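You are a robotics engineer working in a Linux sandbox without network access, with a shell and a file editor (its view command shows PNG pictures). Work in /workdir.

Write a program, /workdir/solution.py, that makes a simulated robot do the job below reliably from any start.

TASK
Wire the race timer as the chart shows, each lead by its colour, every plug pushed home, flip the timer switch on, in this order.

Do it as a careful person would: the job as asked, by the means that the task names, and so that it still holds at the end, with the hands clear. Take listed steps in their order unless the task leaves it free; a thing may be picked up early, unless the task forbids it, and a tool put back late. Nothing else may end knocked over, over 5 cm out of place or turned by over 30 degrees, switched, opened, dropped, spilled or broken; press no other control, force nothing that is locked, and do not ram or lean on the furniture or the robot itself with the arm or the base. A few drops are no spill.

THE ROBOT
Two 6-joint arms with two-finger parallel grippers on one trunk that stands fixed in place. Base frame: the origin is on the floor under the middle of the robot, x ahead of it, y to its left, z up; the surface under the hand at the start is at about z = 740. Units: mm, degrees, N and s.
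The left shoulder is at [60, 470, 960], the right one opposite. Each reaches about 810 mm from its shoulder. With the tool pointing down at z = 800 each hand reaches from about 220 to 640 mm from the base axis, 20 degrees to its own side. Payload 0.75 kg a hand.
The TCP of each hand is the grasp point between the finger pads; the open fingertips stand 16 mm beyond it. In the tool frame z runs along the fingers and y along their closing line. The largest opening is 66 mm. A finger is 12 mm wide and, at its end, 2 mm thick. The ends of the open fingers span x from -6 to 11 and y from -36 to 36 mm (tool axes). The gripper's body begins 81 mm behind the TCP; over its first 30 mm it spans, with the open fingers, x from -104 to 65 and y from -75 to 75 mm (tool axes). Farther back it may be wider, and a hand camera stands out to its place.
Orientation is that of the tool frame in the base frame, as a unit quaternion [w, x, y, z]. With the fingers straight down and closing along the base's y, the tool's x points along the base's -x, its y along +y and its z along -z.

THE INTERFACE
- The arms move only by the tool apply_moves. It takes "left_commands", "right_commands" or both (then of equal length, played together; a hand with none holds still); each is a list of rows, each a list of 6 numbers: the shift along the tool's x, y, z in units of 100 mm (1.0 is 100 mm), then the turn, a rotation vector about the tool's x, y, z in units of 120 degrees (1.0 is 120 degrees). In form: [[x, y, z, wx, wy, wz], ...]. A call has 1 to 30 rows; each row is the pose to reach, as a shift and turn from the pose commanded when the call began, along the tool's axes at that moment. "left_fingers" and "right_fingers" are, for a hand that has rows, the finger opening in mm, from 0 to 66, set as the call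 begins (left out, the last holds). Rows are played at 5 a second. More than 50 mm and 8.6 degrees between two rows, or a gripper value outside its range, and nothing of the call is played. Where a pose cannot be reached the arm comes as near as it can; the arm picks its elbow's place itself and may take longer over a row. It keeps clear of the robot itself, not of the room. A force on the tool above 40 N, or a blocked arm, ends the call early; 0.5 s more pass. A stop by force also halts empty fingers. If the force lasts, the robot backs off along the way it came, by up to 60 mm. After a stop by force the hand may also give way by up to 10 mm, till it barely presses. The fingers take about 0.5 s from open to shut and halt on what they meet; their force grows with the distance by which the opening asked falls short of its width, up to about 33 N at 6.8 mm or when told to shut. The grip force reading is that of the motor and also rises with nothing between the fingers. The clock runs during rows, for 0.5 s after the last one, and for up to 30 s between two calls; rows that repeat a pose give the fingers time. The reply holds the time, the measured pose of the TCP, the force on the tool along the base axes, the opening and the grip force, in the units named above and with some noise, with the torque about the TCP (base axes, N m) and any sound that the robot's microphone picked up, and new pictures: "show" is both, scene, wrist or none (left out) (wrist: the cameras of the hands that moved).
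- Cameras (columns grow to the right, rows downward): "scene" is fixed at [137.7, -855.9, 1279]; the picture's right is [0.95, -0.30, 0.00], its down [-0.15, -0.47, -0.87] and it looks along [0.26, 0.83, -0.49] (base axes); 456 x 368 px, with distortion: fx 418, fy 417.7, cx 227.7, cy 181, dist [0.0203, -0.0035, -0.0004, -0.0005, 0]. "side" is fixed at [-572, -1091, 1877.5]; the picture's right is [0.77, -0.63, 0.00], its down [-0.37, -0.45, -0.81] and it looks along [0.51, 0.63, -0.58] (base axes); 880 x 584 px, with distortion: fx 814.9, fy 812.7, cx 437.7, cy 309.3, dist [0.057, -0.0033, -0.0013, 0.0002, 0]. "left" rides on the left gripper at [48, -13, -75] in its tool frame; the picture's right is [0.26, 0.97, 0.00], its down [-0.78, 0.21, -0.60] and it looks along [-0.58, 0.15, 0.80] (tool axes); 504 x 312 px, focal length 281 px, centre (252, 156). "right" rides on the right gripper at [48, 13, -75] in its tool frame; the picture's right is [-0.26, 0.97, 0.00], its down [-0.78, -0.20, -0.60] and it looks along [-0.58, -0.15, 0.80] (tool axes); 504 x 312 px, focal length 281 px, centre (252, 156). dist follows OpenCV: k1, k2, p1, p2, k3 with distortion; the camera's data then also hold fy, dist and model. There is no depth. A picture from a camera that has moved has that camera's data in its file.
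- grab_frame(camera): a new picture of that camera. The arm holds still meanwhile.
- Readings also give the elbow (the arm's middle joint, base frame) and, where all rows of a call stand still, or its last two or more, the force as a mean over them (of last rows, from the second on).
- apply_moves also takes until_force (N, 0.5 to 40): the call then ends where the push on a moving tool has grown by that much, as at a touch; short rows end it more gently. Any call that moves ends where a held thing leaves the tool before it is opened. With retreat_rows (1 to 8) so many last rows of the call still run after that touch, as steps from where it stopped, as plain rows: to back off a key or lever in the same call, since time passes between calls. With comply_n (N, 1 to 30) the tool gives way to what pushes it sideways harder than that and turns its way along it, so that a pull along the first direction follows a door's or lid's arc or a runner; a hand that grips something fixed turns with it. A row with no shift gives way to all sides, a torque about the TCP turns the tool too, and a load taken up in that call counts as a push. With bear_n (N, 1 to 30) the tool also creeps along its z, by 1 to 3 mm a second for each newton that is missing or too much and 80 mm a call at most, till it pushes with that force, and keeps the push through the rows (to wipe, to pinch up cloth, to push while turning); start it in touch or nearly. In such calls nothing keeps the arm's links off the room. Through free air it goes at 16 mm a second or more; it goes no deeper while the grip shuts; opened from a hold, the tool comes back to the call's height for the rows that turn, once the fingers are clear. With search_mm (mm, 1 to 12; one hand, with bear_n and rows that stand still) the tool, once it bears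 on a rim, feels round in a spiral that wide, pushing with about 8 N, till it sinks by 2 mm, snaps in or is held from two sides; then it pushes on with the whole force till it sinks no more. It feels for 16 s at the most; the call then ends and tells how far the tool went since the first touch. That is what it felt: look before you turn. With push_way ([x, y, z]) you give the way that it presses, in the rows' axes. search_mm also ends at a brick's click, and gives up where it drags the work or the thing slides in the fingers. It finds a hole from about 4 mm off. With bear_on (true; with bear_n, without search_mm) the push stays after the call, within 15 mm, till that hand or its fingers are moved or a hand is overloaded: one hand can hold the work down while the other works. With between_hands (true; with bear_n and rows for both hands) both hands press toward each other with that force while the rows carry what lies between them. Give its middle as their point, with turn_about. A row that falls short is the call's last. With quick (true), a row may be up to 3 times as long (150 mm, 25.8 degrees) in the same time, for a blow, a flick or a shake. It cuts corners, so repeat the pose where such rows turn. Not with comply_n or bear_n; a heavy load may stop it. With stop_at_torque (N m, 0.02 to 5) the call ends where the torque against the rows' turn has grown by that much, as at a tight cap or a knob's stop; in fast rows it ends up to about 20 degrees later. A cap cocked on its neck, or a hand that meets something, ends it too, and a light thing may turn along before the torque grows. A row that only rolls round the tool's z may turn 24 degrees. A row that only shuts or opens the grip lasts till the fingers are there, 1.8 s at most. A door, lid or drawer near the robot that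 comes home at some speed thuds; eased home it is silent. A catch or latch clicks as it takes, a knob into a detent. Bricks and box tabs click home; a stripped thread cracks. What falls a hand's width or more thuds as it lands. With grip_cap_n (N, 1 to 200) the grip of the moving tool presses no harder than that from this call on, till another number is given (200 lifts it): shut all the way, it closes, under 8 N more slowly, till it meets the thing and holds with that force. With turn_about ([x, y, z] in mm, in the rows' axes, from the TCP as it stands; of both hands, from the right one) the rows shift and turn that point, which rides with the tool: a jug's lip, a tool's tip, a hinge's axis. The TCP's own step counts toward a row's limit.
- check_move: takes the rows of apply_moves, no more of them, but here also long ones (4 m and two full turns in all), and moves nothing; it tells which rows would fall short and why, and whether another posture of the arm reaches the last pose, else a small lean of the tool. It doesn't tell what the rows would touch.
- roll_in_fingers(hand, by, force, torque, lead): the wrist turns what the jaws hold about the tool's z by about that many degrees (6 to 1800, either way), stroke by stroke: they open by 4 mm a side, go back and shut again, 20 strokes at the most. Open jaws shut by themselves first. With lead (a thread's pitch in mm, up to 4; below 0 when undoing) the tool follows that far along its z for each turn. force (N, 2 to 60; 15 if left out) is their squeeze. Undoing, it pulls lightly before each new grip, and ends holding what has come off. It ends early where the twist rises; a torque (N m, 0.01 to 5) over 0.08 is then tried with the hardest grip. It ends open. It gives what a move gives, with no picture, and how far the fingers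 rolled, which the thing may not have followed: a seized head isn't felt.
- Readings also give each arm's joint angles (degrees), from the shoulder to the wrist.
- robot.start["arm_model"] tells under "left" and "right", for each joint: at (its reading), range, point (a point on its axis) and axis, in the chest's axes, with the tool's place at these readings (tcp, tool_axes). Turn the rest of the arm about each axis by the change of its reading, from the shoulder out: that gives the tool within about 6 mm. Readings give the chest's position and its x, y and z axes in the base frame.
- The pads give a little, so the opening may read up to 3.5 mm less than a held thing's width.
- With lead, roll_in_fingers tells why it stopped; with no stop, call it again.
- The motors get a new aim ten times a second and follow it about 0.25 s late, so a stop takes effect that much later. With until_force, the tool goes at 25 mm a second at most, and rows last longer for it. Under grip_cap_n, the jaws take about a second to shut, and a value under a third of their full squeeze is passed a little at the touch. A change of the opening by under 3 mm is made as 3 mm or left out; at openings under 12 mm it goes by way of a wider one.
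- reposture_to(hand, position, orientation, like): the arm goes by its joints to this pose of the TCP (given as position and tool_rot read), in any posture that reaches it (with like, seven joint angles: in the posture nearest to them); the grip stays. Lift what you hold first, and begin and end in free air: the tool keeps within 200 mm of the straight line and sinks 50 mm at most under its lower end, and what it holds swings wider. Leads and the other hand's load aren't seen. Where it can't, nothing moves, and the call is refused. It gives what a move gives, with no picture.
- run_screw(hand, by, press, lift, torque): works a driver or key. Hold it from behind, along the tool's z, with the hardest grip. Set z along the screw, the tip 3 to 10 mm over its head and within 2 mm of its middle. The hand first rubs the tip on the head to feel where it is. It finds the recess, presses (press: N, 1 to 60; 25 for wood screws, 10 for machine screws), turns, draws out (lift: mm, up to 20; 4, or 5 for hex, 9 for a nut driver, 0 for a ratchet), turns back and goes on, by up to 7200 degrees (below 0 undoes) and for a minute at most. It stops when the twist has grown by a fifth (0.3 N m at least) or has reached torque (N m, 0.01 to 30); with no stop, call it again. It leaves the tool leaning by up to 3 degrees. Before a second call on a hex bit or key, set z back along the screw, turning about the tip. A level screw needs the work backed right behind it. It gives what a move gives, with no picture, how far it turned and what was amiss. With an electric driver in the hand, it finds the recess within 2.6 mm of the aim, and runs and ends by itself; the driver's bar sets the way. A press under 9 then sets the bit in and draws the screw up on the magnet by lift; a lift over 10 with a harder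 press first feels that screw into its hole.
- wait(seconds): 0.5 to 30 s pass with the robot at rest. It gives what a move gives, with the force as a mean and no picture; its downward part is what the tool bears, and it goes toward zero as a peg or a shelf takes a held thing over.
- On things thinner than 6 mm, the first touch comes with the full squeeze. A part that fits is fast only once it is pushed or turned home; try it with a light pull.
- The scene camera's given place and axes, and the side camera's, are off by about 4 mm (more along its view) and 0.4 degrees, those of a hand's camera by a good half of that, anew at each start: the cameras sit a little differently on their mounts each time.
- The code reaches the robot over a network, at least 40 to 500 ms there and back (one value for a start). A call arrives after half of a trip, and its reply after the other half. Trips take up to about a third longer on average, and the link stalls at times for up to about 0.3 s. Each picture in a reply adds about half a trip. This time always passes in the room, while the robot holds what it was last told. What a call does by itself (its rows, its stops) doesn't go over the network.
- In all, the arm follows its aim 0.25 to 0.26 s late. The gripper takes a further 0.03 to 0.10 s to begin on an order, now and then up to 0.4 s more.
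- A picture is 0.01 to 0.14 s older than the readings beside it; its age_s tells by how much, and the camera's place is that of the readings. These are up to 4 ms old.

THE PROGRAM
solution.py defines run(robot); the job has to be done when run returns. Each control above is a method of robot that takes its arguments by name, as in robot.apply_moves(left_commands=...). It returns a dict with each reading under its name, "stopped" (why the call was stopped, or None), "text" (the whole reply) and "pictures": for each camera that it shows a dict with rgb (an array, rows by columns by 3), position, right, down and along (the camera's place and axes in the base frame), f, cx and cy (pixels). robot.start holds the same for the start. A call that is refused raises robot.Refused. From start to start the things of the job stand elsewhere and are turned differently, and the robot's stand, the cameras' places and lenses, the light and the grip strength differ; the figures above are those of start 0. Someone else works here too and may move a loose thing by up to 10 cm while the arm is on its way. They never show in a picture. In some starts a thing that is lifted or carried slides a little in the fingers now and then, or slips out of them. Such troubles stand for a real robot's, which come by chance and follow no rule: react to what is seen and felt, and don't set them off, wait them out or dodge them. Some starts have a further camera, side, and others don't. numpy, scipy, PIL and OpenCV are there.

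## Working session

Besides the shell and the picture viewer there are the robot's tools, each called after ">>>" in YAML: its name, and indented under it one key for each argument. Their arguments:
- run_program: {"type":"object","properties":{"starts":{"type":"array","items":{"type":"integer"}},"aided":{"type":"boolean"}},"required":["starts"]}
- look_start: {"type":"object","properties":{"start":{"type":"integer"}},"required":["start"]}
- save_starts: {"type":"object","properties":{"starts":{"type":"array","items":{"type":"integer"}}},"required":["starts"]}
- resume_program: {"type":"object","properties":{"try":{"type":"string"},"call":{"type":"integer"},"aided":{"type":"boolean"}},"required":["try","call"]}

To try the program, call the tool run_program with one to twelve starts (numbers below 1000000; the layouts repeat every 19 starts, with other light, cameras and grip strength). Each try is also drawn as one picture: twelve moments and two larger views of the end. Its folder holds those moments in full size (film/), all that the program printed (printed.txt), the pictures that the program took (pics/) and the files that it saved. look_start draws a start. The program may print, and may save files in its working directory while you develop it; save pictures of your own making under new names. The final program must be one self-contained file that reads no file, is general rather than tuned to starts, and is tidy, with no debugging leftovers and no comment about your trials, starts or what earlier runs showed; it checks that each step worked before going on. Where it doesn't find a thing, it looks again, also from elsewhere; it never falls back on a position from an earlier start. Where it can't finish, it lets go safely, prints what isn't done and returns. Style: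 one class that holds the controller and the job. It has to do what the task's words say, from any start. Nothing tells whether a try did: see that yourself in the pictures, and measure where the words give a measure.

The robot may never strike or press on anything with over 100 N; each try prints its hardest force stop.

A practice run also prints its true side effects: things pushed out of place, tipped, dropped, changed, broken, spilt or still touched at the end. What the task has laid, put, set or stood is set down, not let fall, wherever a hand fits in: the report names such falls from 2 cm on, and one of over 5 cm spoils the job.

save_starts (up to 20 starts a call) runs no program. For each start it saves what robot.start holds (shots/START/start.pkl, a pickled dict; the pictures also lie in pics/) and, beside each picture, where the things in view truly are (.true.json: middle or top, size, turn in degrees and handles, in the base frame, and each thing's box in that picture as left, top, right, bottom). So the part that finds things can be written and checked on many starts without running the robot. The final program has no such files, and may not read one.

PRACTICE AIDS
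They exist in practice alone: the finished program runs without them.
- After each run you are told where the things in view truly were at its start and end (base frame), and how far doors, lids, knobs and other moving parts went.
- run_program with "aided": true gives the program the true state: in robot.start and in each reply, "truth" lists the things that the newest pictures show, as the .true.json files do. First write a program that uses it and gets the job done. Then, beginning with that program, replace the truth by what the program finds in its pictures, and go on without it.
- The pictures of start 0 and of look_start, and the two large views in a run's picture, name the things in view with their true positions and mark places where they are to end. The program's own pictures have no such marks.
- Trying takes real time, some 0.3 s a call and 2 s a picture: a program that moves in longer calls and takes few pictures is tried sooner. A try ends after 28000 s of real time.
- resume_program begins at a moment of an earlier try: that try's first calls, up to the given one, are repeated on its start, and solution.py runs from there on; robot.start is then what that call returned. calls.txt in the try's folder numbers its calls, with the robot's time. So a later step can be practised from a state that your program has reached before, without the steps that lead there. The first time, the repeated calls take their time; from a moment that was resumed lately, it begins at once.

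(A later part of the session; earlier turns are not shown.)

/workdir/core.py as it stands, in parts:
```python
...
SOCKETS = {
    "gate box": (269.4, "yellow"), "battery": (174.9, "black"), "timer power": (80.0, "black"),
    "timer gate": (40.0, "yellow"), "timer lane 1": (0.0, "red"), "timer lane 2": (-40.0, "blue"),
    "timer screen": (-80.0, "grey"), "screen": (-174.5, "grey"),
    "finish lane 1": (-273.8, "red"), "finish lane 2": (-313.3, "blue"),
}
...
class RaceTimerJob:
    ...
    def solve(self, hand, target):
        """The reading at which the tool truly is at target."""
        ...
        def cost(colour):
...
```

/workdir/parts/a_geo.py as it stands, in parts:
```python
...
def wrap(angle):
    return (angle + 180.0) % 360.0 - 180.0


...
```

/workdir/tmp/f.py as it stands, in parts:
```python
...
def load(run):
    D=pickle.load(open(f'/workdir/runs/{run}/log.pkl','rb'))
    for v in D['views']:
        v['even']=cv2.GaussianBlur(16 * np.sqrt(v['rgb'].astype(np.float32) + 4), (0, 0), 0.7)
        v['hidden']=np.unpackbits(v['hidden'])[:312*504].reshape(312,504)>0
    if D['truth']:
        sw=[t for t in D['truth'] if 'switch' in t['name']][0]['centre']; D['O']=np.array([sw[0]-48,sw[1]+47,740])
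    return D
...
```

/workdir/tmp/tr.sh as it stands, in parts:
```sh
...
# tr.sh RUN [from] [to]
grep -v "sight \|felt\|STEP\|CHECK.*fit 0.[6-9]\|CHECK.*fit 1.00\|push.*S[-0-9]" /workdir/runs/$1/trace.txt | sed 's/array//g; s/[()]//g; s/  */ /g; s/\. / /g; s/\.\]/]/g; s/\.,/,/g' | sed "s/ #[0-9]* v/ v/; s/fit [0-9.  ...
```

View /workdir/tmp/z.png

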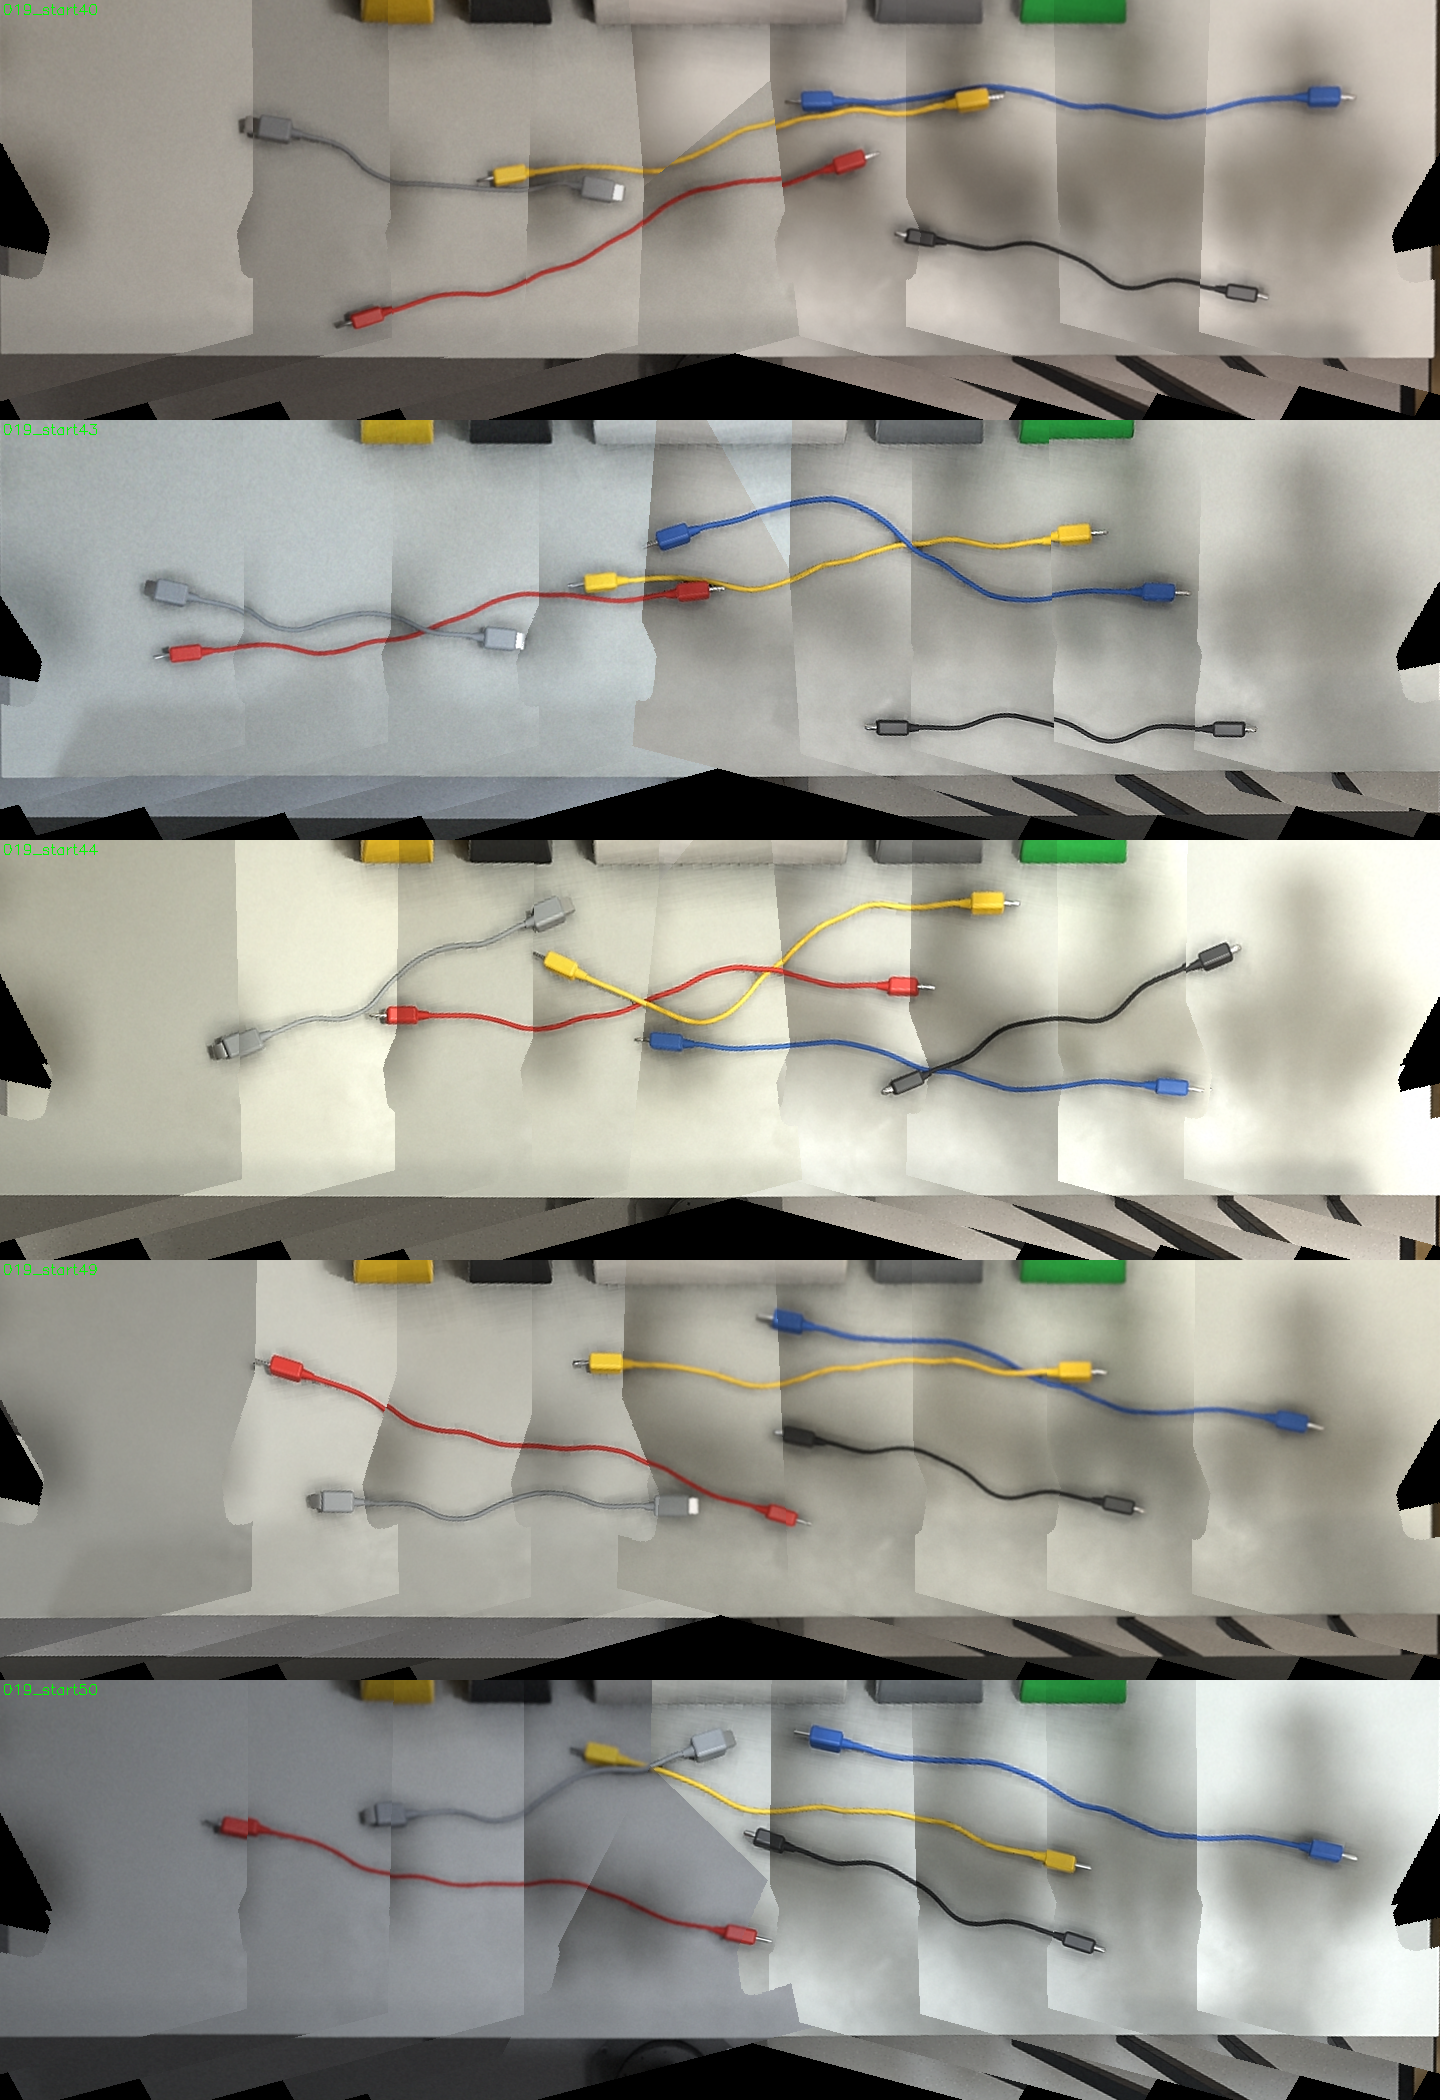

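```bash
cd /workdir/tmp; export OMP_NUM_THREADS=1 OPENBLAS_NUM_THREADS=1; cat > t18.py <<'E'
# extract drags from traces: plug poses before/after and the carried path
from f import *
import re,glob
cases=[]
num=r'(-?\d+\.?\d*)'
for run in sorted(glob.glob('../runs/019_*'))+sorted(glob.glob('../runs/017_*')):
    try: D=pickle.load(open(run+'/log.pkl','rb'))
    except FileNotFoundError: continue
    V=D['views']; sw=[t for t in D['truth'] if 'switch' in t['name']][0]['centre']; O=np.array([sw[0]-48,sw[1]+47,740])
    def plugs(i,c): return [(np.array(t['centre'])-O,t['yaw']+90,t['tilt']) for t in V[i]['truth'] or [] if t['name']==c+' plug']
    steps=open(run+'/trace.txt').read().replace('array','').split('STEP')[1:]
    for st in steps:
        c=st.split()[1]
        if 'SETBACK' in st.split(' IN ')[0] or 'held w' not in st: continue
        vh=int(re.search(r'v(\d+)\]\s+held',st).group(1)); m=re.search(r'-> (.*?) cost.*\[\s*'+num+r'\s+'+num+r'\s*\]\s+'+num,st); sock=m.group(1); p0=np.array(list(map(float,m.groups()[1:])))
        P=plugs(vh,c)
        if len(P)<2: P=plugs(vh-2,c)
        if len(P)<2: continue
        P.sort(key=lambda p:np.linalg.norm(p[0][:2]-p0[:2])); A,B=P
        if B[0][2]>20 or B[0][2]<0: continue
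        hA=p0[2]+wrap(A[1]-p0[2]+90)%180-90
        path=[(*A[0][:2],hA),(min(A[0][0],-95),A[0][1],hA)]
        if sock=='None':
            m=re.search(r'v(\d+)\]\s+put \[\s*'+num+r'\s+'+num+r'\s*\]\s+'+num,st); ve=int(m.group(1))+1; path.append(tuple(map(float,m.groups()[1:])))
        else:
            d=re.search(r'draw (.*)',st).group(1); n=list(map(float,re.findall(num,d))); y=SOCKETS[sock][0]; side=np.sign(y-n[1])
            if len(n)==8: path+=[(n[2],n[3],hA),(n[4],n[5],75*side)]
            path+=[(-92,y,0),(-13,y,0)]; ve=int(re.search(r'v(\d+)\]\s+IN',st).group(1))
        for i in range(ve,min(ve+3,len(V))):
            Q=plugs(i,c)
            if len(Q)==2: break
        else: continue
        Q.sort(key=lambda p:np.linalg.norm(p[0][:2]-path[-1][:2]))
        cases.append(dict(run=run[-11:],c=c,A=A,B=B,path=np.array(path),end=Q[1],held=Q[0],sock=sock))
pickle.dump(cases,open('drags.pkl','wb')); print(len(cases))
E
python t18.py; cat > rod.py <<'E'
from f import *
LINK=23.
def nodes(held,ang):
    return held[:,None,:2]+LINK*np.cumsum(np.stack([np.cos(ang),np.sin(ang)],-1),1)
def settle(held,ang,rest,fr,k,iters=6):
    n=ang.shape[1]; Dm=np.eye(n)-np.eye(n,k=-1); K=k*Dm[1:].T@Dm[1:]; K[0,0]+=1e7
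    later=np.maximum.outer(np.arange(n),np.arange(n)); ang=ang.copy(); ang[:,0]=np.radians(held[:,2])+np.pi
    for it in range(iters):
        slip=(nodes(held,ang)-rest)/LINK; w=fr/np.maximum(np.linalg.norm(slip,axis=2),0.25*0.5**it if it<4 else 0.02)
        pull=np.cumsum((w[...,None]*slip)[:,::-1],1)[:,::-1]; W=np.cumsum(w[:,::-1],1)[:,::-1]
        g=np.cos(ang)*pull[...,1]-np.sin(ang)*pull[...,0]+k*(ang@Dm[1:].T)@Dm[1:]
        tension=np.abs(np.cos(ang)*pull[...,0]+np.sin(ang)*pull[...,1])
        H=W[:,later]*np.cos(ang[:,:,None]-ang[:,None])+K+tension[:,:,None]*np.eye(n)
        ang-=np.clip(np.linalg.solve(H,g[...,None])[...,0],-.3,.3)
    return ang
NL={'yellow':18,'red':19,'blue':19,'black':12,'grey':12}
def start(c,A,hA,B,hB):
    n=NL[c]; t=np.linspace(0,1,n+1)[1:,None]; L=n*LINK; a=-L*np.array([np.cos(np.radians(hA)),np.sin(np.radians(hA))]); b=L*np.array([np.cos(np.radians(hB)),np.sin(np.radians(hB))])
    P=(2*t**3-3*t**2+1)*A+(t**3-2*t**2+t)*a+(3*t**2-2*t**3)*B+(t**3-t**2)*b
    d=np.diff(np.vstack([A,P]),axis=0); ang=np.unwrap(np.r_[np.radians(hA)+np.pi,np.arctan2(d[:,1],d[:,0])])[1:]
    return ang[None],P[None]
def run(cs,ell,m,lift=4,step=14,track=False):
    c=cs['c']; path=cs['path'].copy(); A=path[0,:2]; B=cs['B'][0][:2]
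    hB=cs['B'][1]; d=np.degrees(np.arctan2(*(B-A)[::-1])); hB=d+(hB-d+90)%180-90
    ang,P=start(c,A,path[0,2],B,hB); n=ang.shape[1]; fr=np.ones(n); fr[:lift]=0; fr[lift]+=lift/2; fr[-2:]+=(0.25*m,0.75*m)
    k=(ell/LINK)**3; held=path[:1]; T=[]
    for a,b in zip(path,path[1:]):
        cnt=int(max(np.linalg.norm(b[:2]-a[:2])/step,abs(b[2]-a[2])/10))+1
        for s in np.arange(1,cnt+1)/cnt:
            rest=nodes(held,ang); held=(a+s*(b-a))[None]; ang=settle(held,ang,rest,fr,k); T.append(nodes(held,ang)[0])
    return (T,np.degrees(ang[0,-1]))
if __name__=='__main__':
    C=pickle.load(open('drags.pkl','rb'))
    for group in (('grey',),('black',),('yellow','red','blue')):
        cs=[c for c in C if c['c'] in group and c['end'][0][2]>0]; print(group,len(cs))
        for ell in (50,70,90,115,140):
            row=[]
            for m in (2,5,10,20):
                e=[np.linalg.norm(run(c,ell,m)[0][-1][-1]-c['end'][0][:2]) for c in cs]; row.append('%3.0f/%3.0f'%(np.median(e),np.mean(e)))
            print(' ',ell,row)
E
time python rod.py
```

```text
Traceback (most recent call last):
  File "/workdir/tmp/t18.py", line 26, in <module>
    d=re.search(r'draw (.*)',st).group(1); n=list(map(float,re.findall(num,d))); y=SOCKETS[sock][0]; side=np.sign(y-n[1])
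      ^^^^^^^^^^^^^^^^^^^^^^^^^^^^^^^^
AttributeError: 'NoneType' object has no attribute 'group'
Traceback (most recent call last):
  File "/workdir/tmp/rod.py", line 33, in <module>
    C=pickle.load(open('drags.pkl','rb'))
                  ~~~~^^^^^^^^^^^^^^^^^^
FileNotFoundError: [Errno 2] No such file or directory: 'drags.pkl'

real	0m0.679s
user	0m0.618s
sys	0m0.060s
```

```bash
cd /workdir; ls; ls parts tmp; wc -l parts/*.py; cat build.sh
```

```text
__pycache__
build.sh
core.py
old
parts
pics
runs
shots
solution.py
start0
tmp
parts:
a_geo.py
b_see.py
c_plug.py
d_ctl.py
e_job.py

tmp:
__pycache__
a.py
b.py
ba.py
c.py
crop.py
d.py
dev.py
devjob.py
e.py
f.py
fit.py
g.py
g2.py
geo.py
h.py
i.py
j.py
kin.py
lay.py
m.png
mont.py
plot.py
res.pkl
res2.pkl
rod.py
rows.pkl
sheet.py
sheet0.png
sheet12.png
sheet18.png
sheet6.png
t1.py
t10.py
t11.py
t12.py
t13.py
t14.py
t15.py
t16.py
t17.py
t18.py
t2.py
t3.py
t4.py
t5.py
t6.py
t7.py
t8.py
t9.py
tr.py
tr.sh
v.py
views.pkl
z.png
zoom.py
  201 parts/a_geo.py
  338 parts/b_see.py
  227 parts/c_plug.py
  332 parts/d_ctl.py
  554 parts/e_job.py
 1652 total
#!/bin/bash
cd /workdir; cat parts/[a-z]_*.py > core.py
```

```bash
cd /workdir; cat parts/a_geo.py parts/b_see.py
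```

```text
"""Wire the race timer as its chart shows, then switch it on.

Everything is planned in the frame of the row of boxes: the origin lies on the table, in the
plane of the sockets; x points into the sockets, y to the robot's left and z up.
Lengths are in mm and angles in degrees. A pose is a 4 x 4 matrix.
"""
import contextlib
import itertools
import math

import cv2
import numpy as np
from scipy import ndimage
from scipy.spatial.transform import Rotation

HANDS = ("left", "right")
SIDE = {"left": 1.0, "right": -1.0}
TABLE_HEIGHT = 740.0

# The boxes as (colour, middle y, width), their common height, depth and edge radius.
BOXES = (("yellow", 269.3, 60.0), ("black", 174.9, 70.0), ("white", 0.0, 210.0),
         ("grey", -174.3, 89.8), ("green", -293.3, 89.0))
BOX_FOOT, BOX_HEIGHT, BOX_DEPTH, BOX_RADIUS = 1.1, 69.7, 70.0, 4.0
SOCKET_HEIGHT = 40.0
# Each socket as (y, colour of the lead that the chart draws to it).
SOCKETS = {
    "gate box": (269.4, "yellow"), "battery": (174.9, "black"), "timer power": (80.0, "black"),
    "timer gate": (40.0, "yellow"), "timer lane 1": (0.0, "red"), "timer lane 2": (-40.0, "blue"),
    "timer screen": (-80.0, "grey"), "screen": (-174.5, "grey"),
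    "finish lane 1": (-273.8, "red"), "finish lane 2": (-313.3, "blue"),
}
# The switch's knob: its x, the y at which it is on, and the height at which a fingertip passes the box's top.
SWITCH_X, SWITCH_ON, SWITCH_HEIGHT = 48.0, -62.0, 73.0
# Half width and half height of the hole that takes each lead's plug.
HOLES = {"yellow": (2.0, 2.0), "red": (2.0, 2.0), "blue": (2.0, 2.0),
         "black": (2.9, 2.9), "grey": (7.0, 2.7)}

# Outlines of the two fingers in the left hand's picture, by opening; the right is its mirror.
FINGER_OUTLINES = {
    12: ([(0, 145), (50, 101), (122, 116), (241, 86), (243, 104), (178, 312), (0, 312)],
         [(276, 96), (268, 118), (277, 312), (504, 312), (504, 200), (417, 181)]),
    30: ([(0, 88), (50, 92), (92, 101), (216, 80), (215, 102), (130, 312), (0, 312)],
         [(300, 102), (290, 125), (310, 312), (504, 312), (504, 200), (470, 194)]),
    66: ([(0, 76), (50, 74), (100, 71), (163, 67), (162, 95), (30, 312), (0, 312)],
         [(346, 113), (334, 135), (375, 312), (504, 312), (504, 192), (470, 175)]),
}


# ---------------------------------------------------------------- poses

def turn(vector):
    """Rotation matrix (or matrices) of a rotation vector in degrees."""
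    return Rotation.from_rotvec(vector, degrees=True).as_matrix()


def pose(position=(0, 0, 0), axes=np.eye(3)):
    matrix = np.eye(4)
    matrix[:3, :3], matrix[:3, 3] = axes, position
    return matrix


def inverse(matrix):
    return pose(-matrix[:3, :3].T @ matrix[:3, 3], matrix[:3, :3].T)


def place(matrix, points):
    return np.asarray(points, float) @ matrix[:3, :3].T + matrix[:3, 3]


def nudge(matrix, step):
    """Shift a pose by step[:3] and turn it about its own origin by step[3:], in outer axes."""
    return pose(matrix[:3, 3] + step[:3], turn(step[3:6]) @ matrix[:3, :3])


def offset(start, end):
    """The step for which nudge(start, step) is end."""
    rotation = Rotation.from_matrix(end[:3, :3] @ start[:3, :3].T)
    return np.r_[end[:3, 3] - start[:3, 3], rotation.as_rotvec(degrees=True)]


def shifted(matrix, x=0.0, y=0.0, z=0.0):
    return pose(matrix[:3, 3] + (x, y, z), matrix[:3, :3])


def about(axis, angle):
    """Rotation matrix about x, y or z (0, 1 or 2)."""
    first, second = (axis + 1) % 3, (axis + 2) % 3
    matrix = np.eye(3)
    matrix[first, first] = matrix[second, second] = math.cos(math.radians(angle))
    matrix[second, first] = math.sin(math.radians(angle))
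    matrix[first, second] = -matrix[second, first]
    return matrix


def heading_pose(position, heading, pitch=0.0, roll=0.0):
    """A pose whose x points along the heading, dipping by the pitch."""
    return pose(position, about(2, heading) @ about(1, pitch) @ about(0, roll))


def tool_pose(position, heading, tilt):
    """The tool with its fingers leaning from straight down toward the heading."""
    return heading_pose(position, heading, 180.0 - tilt)


def heading_of(matrix):
    return np.degrees(np.arctan2(matrix[1, 0], matrix[0, 0]))


def unit(vector):
    return np.asarray(vector, float) / max(np.linalg.norm(vector), 1e-9)


def wrap(angle):
    return (angle + 180.0) % 360.0 - 180.0


def lever(axes, arms):
    """Steps (as columns) of a pose for one degree about each axis, at the given arms from them."""
    return np.vstack([np.radians(np.cross(axes, arms).T), np.transpose(axes)])


# ---------------------------------------------------------------- the arm and the hand

# The joints here are: swivel, lean of the upper arm, bend of the elbow, and the wrist's roll, bend and roll.
UPPER_ARM, FOREARM, WRIST_TO_TOOL = 305.9, 300.0, 200.0
JOINT_RANGES = np.array([(-120, 120), (-60, 81), (8, 160), (-120, 120), (8, 126), (-175, 175)], float)
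# The joints' stiffness in N m a degree, and how many degrees their friction lets them trail.
JOINT_STIFFNESS = np.array([1.18, 4.8, 4.9, 1.0, 2.3, 0.5])
JOINT_LAG = np.array([0.25, 0.5, 0.6, 0.4, 0.4, 0.4])
# The rear and front corner of a fingertip in the tool's x, and its place in the tool's z.
TIP_REAR, TIP_FRONT, TIP_DEPTH = 8.2, -1.5, 16.0
# What the hand must keep clear of, as (low, high): the boxes, the switch, the track and the chart.
OBSTACLES = np.array([((0, -340, -50), (70, 301, 70)), ((40, -72, 0), (56, -38, 84)),
                      ((66, -430, -50), (170, 380, 132)), ((170, -330, -50), (400, 330, 450))], float)
# The robot's own base plate, in the base frame.
BASE_PLATE = np.array([((-400, -700, 600), (186, 700, 834))], float)


def forward(shoulder, angles):
    """The tool's pose in the base frame, and a point on and the axis of each joint."""
    swivel = about(2, angles[0])
    upper = swivel @ about(1, angles[1])
    fore = upper @ about(1, angles[2])
    rolled = fore @ about(2, angles[3])
    axes = rolled @ about(1, angles[4]) @ about(2, angles[5])
    elbow = shoulder + UPPER_ARM * upper[:, 2]
    wrist = elbow + FOREARM * fore[:, 2]
    return (pose(wrist + WRIST_TO_TOOL * axes[:, 2], axes),
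            np.array([shoulder, shoulder, elbow, wrist, wrist, wrist]),
            np.array([swivel[:, 2], upper[:, 1], fore[:, 1], fore[:, 2], rolled[:, 1], axes[:, 2]]))


def backward(shoulder, tool):
    """The joint angles for a tool pose in the base frame; out of reach, the arm is stretched toward it."""
    x, y, z = tool[:3, 3] - WRIST_TO_TOOL * tool[:3, 2] - shoulder
    cosine = (x * x + y * y + z * z - UPPER_ARM ** 2 - FOREARM ** 2) / (2 * UPPER_ARM * FOREARM)
    bend = math.acos(max(-1.0, min(1.0, cosine)))
    lean = math.atan2(math.hypot(x, y), z) - math.atan2(FOREARM * math.sin(bend),
                                                        UPPER_ARM + FOREARM * math.cos(bend))
    arm = np.degrees([math.atan2(y, x), lean, bend])
    wrist = (about(2, arm[0]) @ about(1, arm[1] + arm[2])).T @ tool[:3, :3]
    return np.r_[arm, np.degrees([math.atan2(wrist[1, 2], wrist[0, 2]),
                                  math.atan2(math.hypot(wrist[0, 2], wrist[1, 2]), wrist[2, 2]),
                                  math.atan2(wrist[2, 1], -wrist[2, 0])])]


def joint_room(angles):
    """How far the joints stay from the ends of their ranges; the upper arm's degrees count double."""
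    room = np.minimum(angles - JOINT_RANGES[:, 0], JOINT_RANGES[:, 1] - angles)
    return (room * (1, 2, 1, 1, 1, 1)).min()


def joint_loads(tool, points, axes):
    """Rough torque of the arm's own weight on each joint, in N m."""
    middles = np.array([(points[1] + points[2]) / 2, (points[2] + points[4]) / 2, place(tool, (3, 0, -120))])
    weights = np.array([8.0, 8.0, 9.0]) * (np.arange(6)[:, None] <= (1, 2, 5))
    moments = weights @ middles - weights.sum(1, keepdims=True) * points
    return (moments[:, 0] * axes[:, 1] - moments[:, 1] * axes[:, 0]) / 1000.0


def lag_band(shoulder, angles):
    """The least and most that the joints' aims lead them by; the upper arm trails more when it lifts."""
    least = -JOINT_LAG
    least[1] = min(least[1], 0.19 * (3 - joint_loads(*forward(shoulder, angles))[1]))
    return least, JOINT_LAG


def hand_points(opening):
    """Points on the hand's surface, in the tool frame."""
    sections = ((TIP_DEPTH, TIP_FRONT, TIP_REAR, 2), (0, -4.5, 11, 9), (-25, -9, 16, 14),
                (-50, -14, 20, 18), (-81, -20, 20, 25))
    points = [(x, opening / 2 + thickness, z) for z, *ends, thickness in sections for x in ends]
    points += [(x, y, -81) for x in (-20, 20) for y in (0, 55, 75)]
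    points += [(65, 0, -75), (65, 28, -75), (45, 28, -70), (-104, 0, -81), (-104, 35, -81), (-60, 35, -81)]
    return np.vstack([points, np.multiply(points, (1, -1, 1))])


def distance_to(blocks, points):
    """The least distance from any point to any block; below zero inside one."""
    gaps = np.maximum(blocks[:, None, 0] - points, points - blocks[:, None, 1])
    return (np.linalg.norm(np.maximum(gaps, 0), axis=2) + np.minimum(gaps.max(2), 0)).min()


# ---------------------------------------------------------------- pictures

def ramp(values, low, high):
    return np.clip((values - low) / (high - low), 0, 1)


def make_view(picture):
    """A picture with its camera's lens and its pose as given, in the base frame."""
    axes = Rotation.from_matrix(np.transpose([picture["right"], picture["down"], picture["along"]]))
    rgb = np.ascontiguousarray(picture["rgb"])
    return {"pose": pose(picture["position"], axes.as_matrix()), "rgb": rgb,
            "f": np.array([picture["f"], picture.get("fy", picture["f"])]),
            "centre": np.array([picture["cx"], picture["cy"]]) - 0.5, "dist": picture.get("dist"),
            "even": cv2.GaussianBlur(16 * np.sqrt(rgb.astype(np.float32) + 4), (0, 0), 0.7),
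            "hidden": np.zeros(rgb.shape[:2], bool)}


def project(view, points, camera=None):
    camera = view["pose"] if camera is None else camera
    local = (np.asarray(points, float) - camera[:3, 3]) @ camera[:3, :3]
    flat = local[..., :2] / np.maximum(local[..., 2:], 1.0)
    if view["dist"] is not None:
        k1, k2, p1, p2 = view["dist"][:4]
        x, y = flat[..., 0], flat[..., 1]
        r = np.minimum(x * x + y * y, 2.0)
        gain = 1 + k1 * r + k2 * r * r
        flat = np.stack([x * gain + 2 * p1 * x * y + p2 * (r + 2 * x * x),
                         y * gain + p1 * (r + 2 * y * y) + 2 * p2 * x * y], -1)
    return flat * view["f"] + view["centre"]


def in_sight(view, pixels, border=3):
    """Which pixels lie in the picture and are not hidden by the robot's own hand."""
    height, width = view["hidden"].shape
    column, row = np.moveaxis(np.round(np.clip(pixels, -1e4, 1e4)).astype(int), -1, 0)
    inside = (column >= border) & (column < width - border) & (row >= border) & (row < height - border)
    return inside & ~view["hidden"][np.clip(row, 0, height - 1), np.clip(column, 0, width - 1)]


def sample(image, pixels):
    """The image's values at any array of (column, row) places."""
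    flat = pixels.reshape(-1, 2).astype(np.float32)
    padded = np.vstack([flat, np.zeros((512 - len(flat) % 512, 2), np.float32)]).reshape(-1, 512, 2)
    values = cv2.remap(image, padded, None, cv2.INTER_LINEAR, borderMode=cv2.BORDER_REPLICATE)
    return values.reshape((-1,) + image.shape[2:])[:len(flat)].reshape(pixels.shape[:-1] + image.shape[2:])


def finger_mask(hand, opening, shape, margin, shift=np.zeros(3)):
    """The pixels that the fingers hide from a camera that sits off its place by shift, in its own axes."""
    mask, shift = np.zeros(shape, np.uint8), shift * (SIDE[hand], 1, 1)
    openings = sorted(FINGER_OUTLINES)
    for finger in (0, 1):
        outlines = np.array([FINGER_OUTLINES[known][finger] for known in openings], float)
        outline = np.apply_along_axis(lambda values: np.interp(opening, openings, values), 0, outlines)
        depth = np.interp(outline[:, 1:], (100, 312), (95, 50))
        outline += ((outline - (252, 156)) * shift[2] - 281 * shift[:2]) / depth
        cv2.fillPoly(mask, [np.round(outline).astype(np.int32)], 1)
    mask = cv2.dilate(mask, cv2.getStructuringElement(cv2.MORPH_ELLIPSE, (2 * margin + 1,) * 2)) > 0
    return mask if hand == "left" else mask[:, ::-1].copy()


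def block_edges(low, high, radius, eye, spacing):
    """Points on the edges of a rounded block that the eye sees, their tangents and weights."""
    points, tangents, weights = [], [], []
    for along in range(3):
        first, second = (along + 1) % 3, (along + 2) % 3
        span = high[along] - low[along] - 2.4 * radius
        count = max(2, int(span / spacing))
        for side_1, side_2 in ((-1, -1), (-1, 1), (1, -1), (1, 1)):
            line = np.zeros((count, 3))
            line[:, along] = low[along] + 1.2 * radius + span * (np.arange(count) + 0.5) / count
            line[:, first] = high[first] - radius if side_1 > 0 else low[first] + radius
            line[:, second] = high[second] - radius if side_2 > 0 else low[second] + radius
            sight = eye - line[0]
            sees_1, sees_2 = side_1 * sight[first] > radius, side_2 * sight[second] > radius
            if not (sees_1 or sees_2):
                continue
            normal = np.zeros(3)
            if sees_1 and sees_2:
                normal[[first, second]] = side_1, side_2
            else:
                sign = side_1 * side_2 * (1 if sees_1 else -1)
                normal[[first, second]] = -sign * sight[second], sign * sight[first]
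            points.append(line + radius * normal / np.linalg.norm(normal))
            tangents.append(np.tile(np.eye(3)[along], (count, 1)))
            weights.append(np.full(count, 0.5 if sees_1 and sees_2 else 1.0))
    return np.vstack(points), np.vstack(tangents), np.concatenate(weights)


def behind_block(points, eye, low, high):
    rays = np.where(np.abs(points - eye) < 1e-9, 1e-9, points - eye)
    one, other = (low - eye) / rays, (high - eye) / rays
    enter, leave = np.minimum(one, other).max(-1), np.maximum(one, other).min(-1)
    return (enter < leave) & (enter < 1) & (leave > 0)


def edge_normals(view, points, tangents, camera=None):
    pixels = project(view, points, camera)
    along = project(view, points + 0.5 * tangents, camera) - pixels
    along /= np.linalg.norm(along, axis=1, keepdims=True) + 1e-9
    return pixels, np.c_[-along[:, 1], along[:, 0]]


def find_edges(view, pixels, normals, reach):
    """The clearest edge within reach across each pixel: where it is, and its contrast."""
    steps = np.arange(-reach - 1, reach + 1.01, 0.5)
    across = pixels[:, None] + normals[:, None] * steps[:, None]
    along = np.c_[normals[:, 1], -normals[:, 0]][:, None]
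    profile = sum(sample(view["even"], across + along * side) for side in (-1.5, 0, 1.5)) / 3
    slope, steps = np.linalg.norm(profile[:, 2:] - profile[:, :-2], axis=2), steps[1:-1]
    merit = np.minimum(slope, 25 + 0.2 * slope) * np.exp(-0.5 * (steps / reach) ** 2)
    merit[:, 1:-1] *= (slope[:, 1:-1] >= slope[:, 2:]) & (slope[:, 1:-1] >= slope[:, :-2])
    merit[:, [0, -1]] = 0
    rows, best = np.arange(len(pixels)), np.clip(merit.argmax(1), 1, len(steps) - 2)
    distance = steps[best] + 0.5 * peak(slope[rows, best - 1], slope[rows, best], slope[rows, best + 1])
    found = pixels + normals * distance[:, None]
    return found, slope[rows, best] * ((merit[rows, best] > 2.5) & in_sight(view, found))


def edge_maps(image, seen, faint, clear, blur):
    """How much each pixel lies on an edge, for normals that are 15 degrees apart from the row's direction on."""
    right, down = cv2.Sobel(image, -1, 1, 0) / 8, cv2.Sobel(image, -1, 0, 1) / 8
    total, excess, mixed = [part.sum(2) / 2 for part in (right ** 2 + down ** 2, right ** 2 - down ** 2, 2 * right * down)]
    maps = []
    for angle in np.arange(12) * np.pi / 6:
        swing = excess * math.cos(angle) + mixed * math.sin(angle)
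        edge = ramp(np.sqrt(abs(total + swing)) - 1.5 * np.sqrt(abs(total - swing)), faint, clear) * np.float32(seen)
        maps.append(cv2.GaussianBlur(cv2.dilate(edge, np.ones((3, 3), np.uint8)), (0, 0), blur))
    return np.array(maps)


def peak(before, top, after):
    """Place of the peak of a parabola through three neighbouring values."""
    return 0.5 * np.clip((before - after) / np.minimum(before - 2 * top + after, -1e-9), -1, 1)


def robust_fit(residuals, weights, scale, values, information):
    """Values that keep weighted residuals small, outliers aside, against a prior centred on zero."""
    for _ in range(4):
        errors = residuals(values)
        jacobian = np.transpose([(residuals(values + change) - errors) / 1e-3
                                 for change in 1e-3 * np.eye(len(values))])
        trust = weights ** 2 / (1 + (errors / scale) ** 2)
        gained = jacobian.T @ (jacobian * trust[:, None])
        values = values - np.linalg.solve(gained + information,
                                          jacobian.T @ (trust * errors) + information @ values)
    return values, gained, residuals(values)


def fit_mount(view):
    """How far a hand's camera sits from its given place, by the open fingertips; the view is in tool axes."""
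    corners = np.array([(11.2, 42.2, 0), (TIP_REAR, 35, 15.7), (TIP_REAR, 33, 15.7),
                        (TIP_FRONT, 33, 15.7), (-4.5, 33, 0)])
    lines = [corners[[first, first + 1]] * (1, side, 1) for side in (-1, 1) for first in (0, 2, 3)]
    points = np.vstack([np.linspace(*line, 12)[2:-2] for line in lines])
    tangents = np.repeat([unit(line[1] - line[0]) for line in lines], 8, axis=0)
    normals = edge_normals(view, points, tangents)[1]
    shifts = np.reshape(np.meshgrid(*[np.arange(-9.0, 9.1)] * 3), (3, -1)).T
    pixels = project(view, points - shifts[:, None])
    grey = cv2.GaussianBlur(view["even"].mean(2), (0, 0), 1.0)
    contrast = np.abs(sample(grey, pixels + 1.5 * normals) - sample(grey, pixels - 1.5 * normals))
    shift = shifts[np.minimum(contrast, 30).mean(1).argmax()]
    for reach in (4, 2, 2):
        found, contrast = find_edges(view, project(view, points - shift), normals, reach)
        shift = robust_fit(lambda values: ((project(view, points - values) - found) * normals).sum(1),
                           np.minimum(1, contrast / 10), 0.3 * reach, shift, np.eye(3) / 9)[0]
    return shift


# ---------------------------------------------------------------- finding the boxes

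def box_bounds():
    return [(np.array([0, y - width / 2, BOX_FOOT]), np.array([BOX_DEPTH, y + width / 2, BOX_HEIGHT]))
            for _, y, width in BOXES]


def socket_place(name):
    return np.array([0.0, SOCKETS[name][0], SOCKET_HEIGHT])


def box_edges(camera, spacing):
    eye, bounds, parts = camera[:3, 3], box_bounds(), []
    for index, (low, high) in enumerate(bounds):
        points, tangents, weights = block_edges(low, high, BOX_RADIUS, eye, spacing)
        seen = (points - eye) @ camera[:3, 2] > 30
        for other in bounds[:index] + bounds[index + 1:]:
            seen &= ~behind_block(points, eye, *other)
        parts.append((points[seen], tangents[seen], (weights * np.where(points[:, 2] < 5, 0.6, 1))[seen]))
    return [np.concatenate(part) for part in zip(*parts)]


def find_hole(view, camera, name, reach):
    """The pixel of an empty socket within reach (mm) of where the camera pose puts it, or None."""
    middle, colour = socket_place(name), SOCKETS[name][1]
    sight = middle - camera[:3, 3]
    distance = np.linalg.norm(sight)
    half_width, half_height = HOLES[colour]
    if sight[0] < 0.3 * distance or distance > 330 or sight @ camera[:3, 2] < 30:
        return None
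    zoom = 4
    columns, rows, slack = int((half_width + 2.5) * zoom), int((half_height + 2.5) * zoom), int(reach * zoom)
    y, z = np.meshgrid(np.arange(-columns - slack, columns + slack + 1) / zoom,
                       np.arange(-rows - slack, rows + slack + 1) / zoom)
    face = sample(view["rgb"].astype(np.float32).mean(2),
                  project(view, middle + np.stack([0 * y, y, z], -1), camera))
    y, z = y[slack:-slack, slack:-slack], z[slack:-slack, slack:-slack]
    outside = (np.maximum(abs(y) - half_width, abs(z) - half_height) if colour == "grey"
               else np.hypot(y, z) - half_width)
    light = (outside > 0) & (outside < 0.8) if name == "battery" else outside > 0
    pattern = cv2.GaussianBlur(light.astype(np.float32), (0, 0), 0.8 * zoom * distance / view["f"][0])
    match = cv2.matchTemplate(face, pattern, cv2.TM_CCOEFF_NORMED)
    _, likeness, _, (column, row) = cv2.minMaxLoc(match)
    if likeness < 0.7 or not (0 < column < 2 * slack and 0 < row < 2 * slack):
        return None
    middle = middle + np.array([0, column + peak(*match[row, column - 1:column + 2]) - slack,
                                row + peak(*match[row - 1:row + 2, column]) - slack]) / zoom
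    corners = [(0, a * half_width, b * half_height) for a in (-1, 1) for b in (-1, 1)]
    return project(view, middle, camera) if in_sight(view, project(view, middle + corners, camera)).all() else None


def face_marks(view):
    """Points on the boxes' plain lower fronts, and for each box a map of where the picture looks like that."""
    colours = colour_maps(view["rgb"])
    soft = cv2.GaussianBlur(view["even"], (0, 0), 1.0)
    busy = np.hypot(cv2.Sobel(soft, -1, 1, 0), cv2.Sobel(soft, -1, 0, 1)).max(2) / 8
    plain = 1 - ramp(cv2.dilate(busy, np.ones((3, 3), np.uint8)), 2, 6)
    colours["white"] = colours["grey"] = 1 - np.max([colours[name] for name in ("black", "yellow", "green")], 0)
    maps = np.array([(2 * plain * colours[colour] - 1) * ~view["hidden"] for colour, _, _ in BOXES])
    marks = np.array([(0, y + side, z, index) for index, (_, y, width) in enumerate(BOXES)
                      for side in np.arange(12 - width / 2, width / 2 - 10, 12) for z in (12, 21, 30)])
    return marks[:, :3], marks[:, 3].astype(int), maps


def search_boxes(view, spread, count):
    """The likeliest steps of the camera, of up to spread degrees, that lay the boxes on the picture."""
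    camera = view["pose"]
    edges = edge_maps(cv2.GaussianBlur(view["even"], (0, 0), 1.0), ~view["hidden"], 0, 12, 1.5)
    points, tangents, _ = box_edges(camera, 10)
    normals = edge_normals(view, points, tangents)[1]
    slants = np.round(np.arctan2(normals[:, 1], normals[:, 0]) / np.pi * 12).astype(int) % 12
    marks, boxes, faces = face_marks(view)
    maps = np.pad(np.vstack([edges, 0.5 * faces]), ((0, 0), (1, 1), (1, 1)))
    points, kinds = np.vstack([points, marks]), np.r_[slants, len(edges) + boxes]
    near = (np.abs(project(view, points) - view["centre"]) < view["centre"] + 50).all(1)
    local = place(inverse(camera), points[near]).astype(np.float32)
    grid = np.arange(-spread, spread + 0.1, 0.7)
    turns = np.reshape(np.meshgrid(grid, grid, np.arange(-4, 5) * spread / 6), (3, -1)).T
    depths, scores = np.array([0.0, -1.2, 1.2, -2.4, 2.4]) * spread, []
    for depth in depths:
        turned = (local - np.float32([0, 0, depth])) @ turn(turns).astype(np.float32)
        pixels = np.round(turned[..., :2] / turned[..., 2:] * view["f"] + view["centre"]).astype(int) + 1
        scores.append(maps[kinds[near], np.clip(pixels[..., 1], 0, maps.shape[1] - 1),
                           np.clip(pixels[..., 0], 0, maps.shape[2] - 1)].sum(1))
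    depths, scores, steps = depths[np.argmax(scores, 0)], np.max(scores, 0), []
    for _ in range(count):
        best = scores.argmax()
        steps.append(np.r_[camera[:3, 2] * depths[best], camera[:3, :3] @ turns[best]])
        scores[np.linalg.norm((turns - turns[best])[:, :2], axis=1) < 2.5] = -np.inf
    return steps


def fit_boxes(view, step, covariance, reaches, empty):
    """Correct the camera's pose by the boxes' edges and empty sockets.

    Gives the step from the view's pose, the information gained, how many edge points fit,
    how many were looked for, and the sockets that were found.
    """
    for reach in reaches:
        camera = nudge(view["pose"], step)
        points, tangents, weights = box_edges(camera, 4)
        pixels, normals = edge_normals(view, points, tangents, camera)
        seen = in_sight(view, pixels)
        points, pixels, normals, weights = points[seen], pixels[seen], normals[seen], weights[seen]
        found, contrast = find_edges(view, pixels, normals, reach)
        holes = {name: find_hole(view, camera, name, 0.7 * reach + 0.5) for name in empty}
        holes = {name: pixel for name, pixel in holes.items() if pixel is not None}
        places = np.reshape([socket_place(name) for name in holes], (-1, 3))
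        spots = np.reshape(list(holes.values()), (-1, 2))

        def residuals(values):
            moved = nudge(view["pose"], values)
            return np.r_[((project(view, points, moved) - found) * normals).sum(1),
                         (project(view, places, moved) - spots).ravel()]

        trust = np.r_[0.5 * weights * np.minimum(1, contrast / 10), np.full(spots.size, 4.0)]
        step, gained, errors = robust_fit(residuals, trust, 0.3 * reach, step, np.linalg.inv(covariance))
    fitting = ((np.abs(errors[:len(points)]) < 1.0) & (contrast > 0)).sum()
    return step, gained, fitting, len(points), list(holes)


def colour_maps(rgb):
    """How much each pixel looks like each colour of the job, from 0 to 1."""
    level = np.log(cv2.GaussianBlur(rgb.astype(np.float32), (0, 0), 0.6) + 12)
    lit = level.mean(2) > np.median(level.mean(2))
    plain = lit & (np.ptp(level, axis=2) < 0.35)
    level = level - np.median(level[plain if plain.any() else lit], axis=0)
    red, green, blue = np.moveaxis(level, -1, 0)
    neutral = 1 - ramp(np.ptp(level, axis=2), 0.25, 0.45)
    return {"red": ramp(red - np.maximum(green, blue), 0.35, 0.65),
            "blue": ramp(blue - red, 0.35, 0.7) * ramp(blue - green, 0.1, 0.25),
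            "green": ramp(green - np.maximum(red, blue), 0.2, 0.45),
            "yellow": ramp(green - blue, 0.45, 0.8) * ramp(red - green, -0.1, 0.05),
            "black": ramp(-level.max(2), 0.6, 0.9) * neutral,
            "white": ramp(level.min(2), -0.3, 0.15) * neutral,
            "grey": neutral * (1 - ramp(-level.max(2), 0.8, 1.1))}


def guess_boxes(views, table):
    """The pose of the boxes' frame in the base frame that fits their colours in the views best."""
    spots = {colour: np.array([(x, y + side * width, z) for side in np.linspace(-0.4, 0.4, 5)
                               for x, z in ((0, 15), (0, 45), (12, BOX_HEIGHT), (55, BOX_HEIGHT))])
             for colour, y, width in BOXES}
    worth = {"yellow": 1.5, "black": 0.5, "white": 0.7, "grey": 0.3, "green": 2.0}
    maps = [colour_maps(view["rgb"]) for view in views]
    best = np.array([520.0, 0.0, 0.0])
    for spans, counts, blur in (((240, 320, 24), (25, 33, 9), 3.0), ((20, 20, 4), (11, 11, 9), 1.5)):
        guesses = best + np.reshape(np.meshgrid(*map(np.linspace, np.negative(spans), spans, counts)), (3, -1)).T
        axes = turn(guesses[:, 2:] * (0, 0, 1))
        origins = np.c_[guesses[:, :2], np.full(len(guesses), table)]
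        scores = np.zeros(len(guesses))
        for colour, points in spots.items():
            points = np.einsum("nij,pj->npi", axes, points) + origins[:, None]
            for view, likeness in zip(views, maps):
                pixels = project(view, points)
                values = sample(cv2.GaussianBlur(likeness[colour], (0, 0), blur), pixels)
                scores += view.get("worth", 1.0) * worth[colour] * (values * in_sight(view, pixels)).mean(1)
        best = guesses[scores.argmax()]
    return heading_pose((best[0], best[1], table), best[2]), scores.max()


def find_knob(view):
    """The y of the switch's red knob, or None."""
    ys = np.arange(SWITCH_ON - 16, SWITCH_ON + 32, 0.5)
    pixels = project(view, np.c_[np.full(len(ys), SWITCH_X - 5), ys, np.full(len(ys), BOX_HEIGHT + 7)])
    red = sample(colour_maps(view["rgb"])["red"], pixels) > 0.5
    return ys[red].mean() if in_sight(view, pixels).all() and 14 < red.sum() < 40 else None
```

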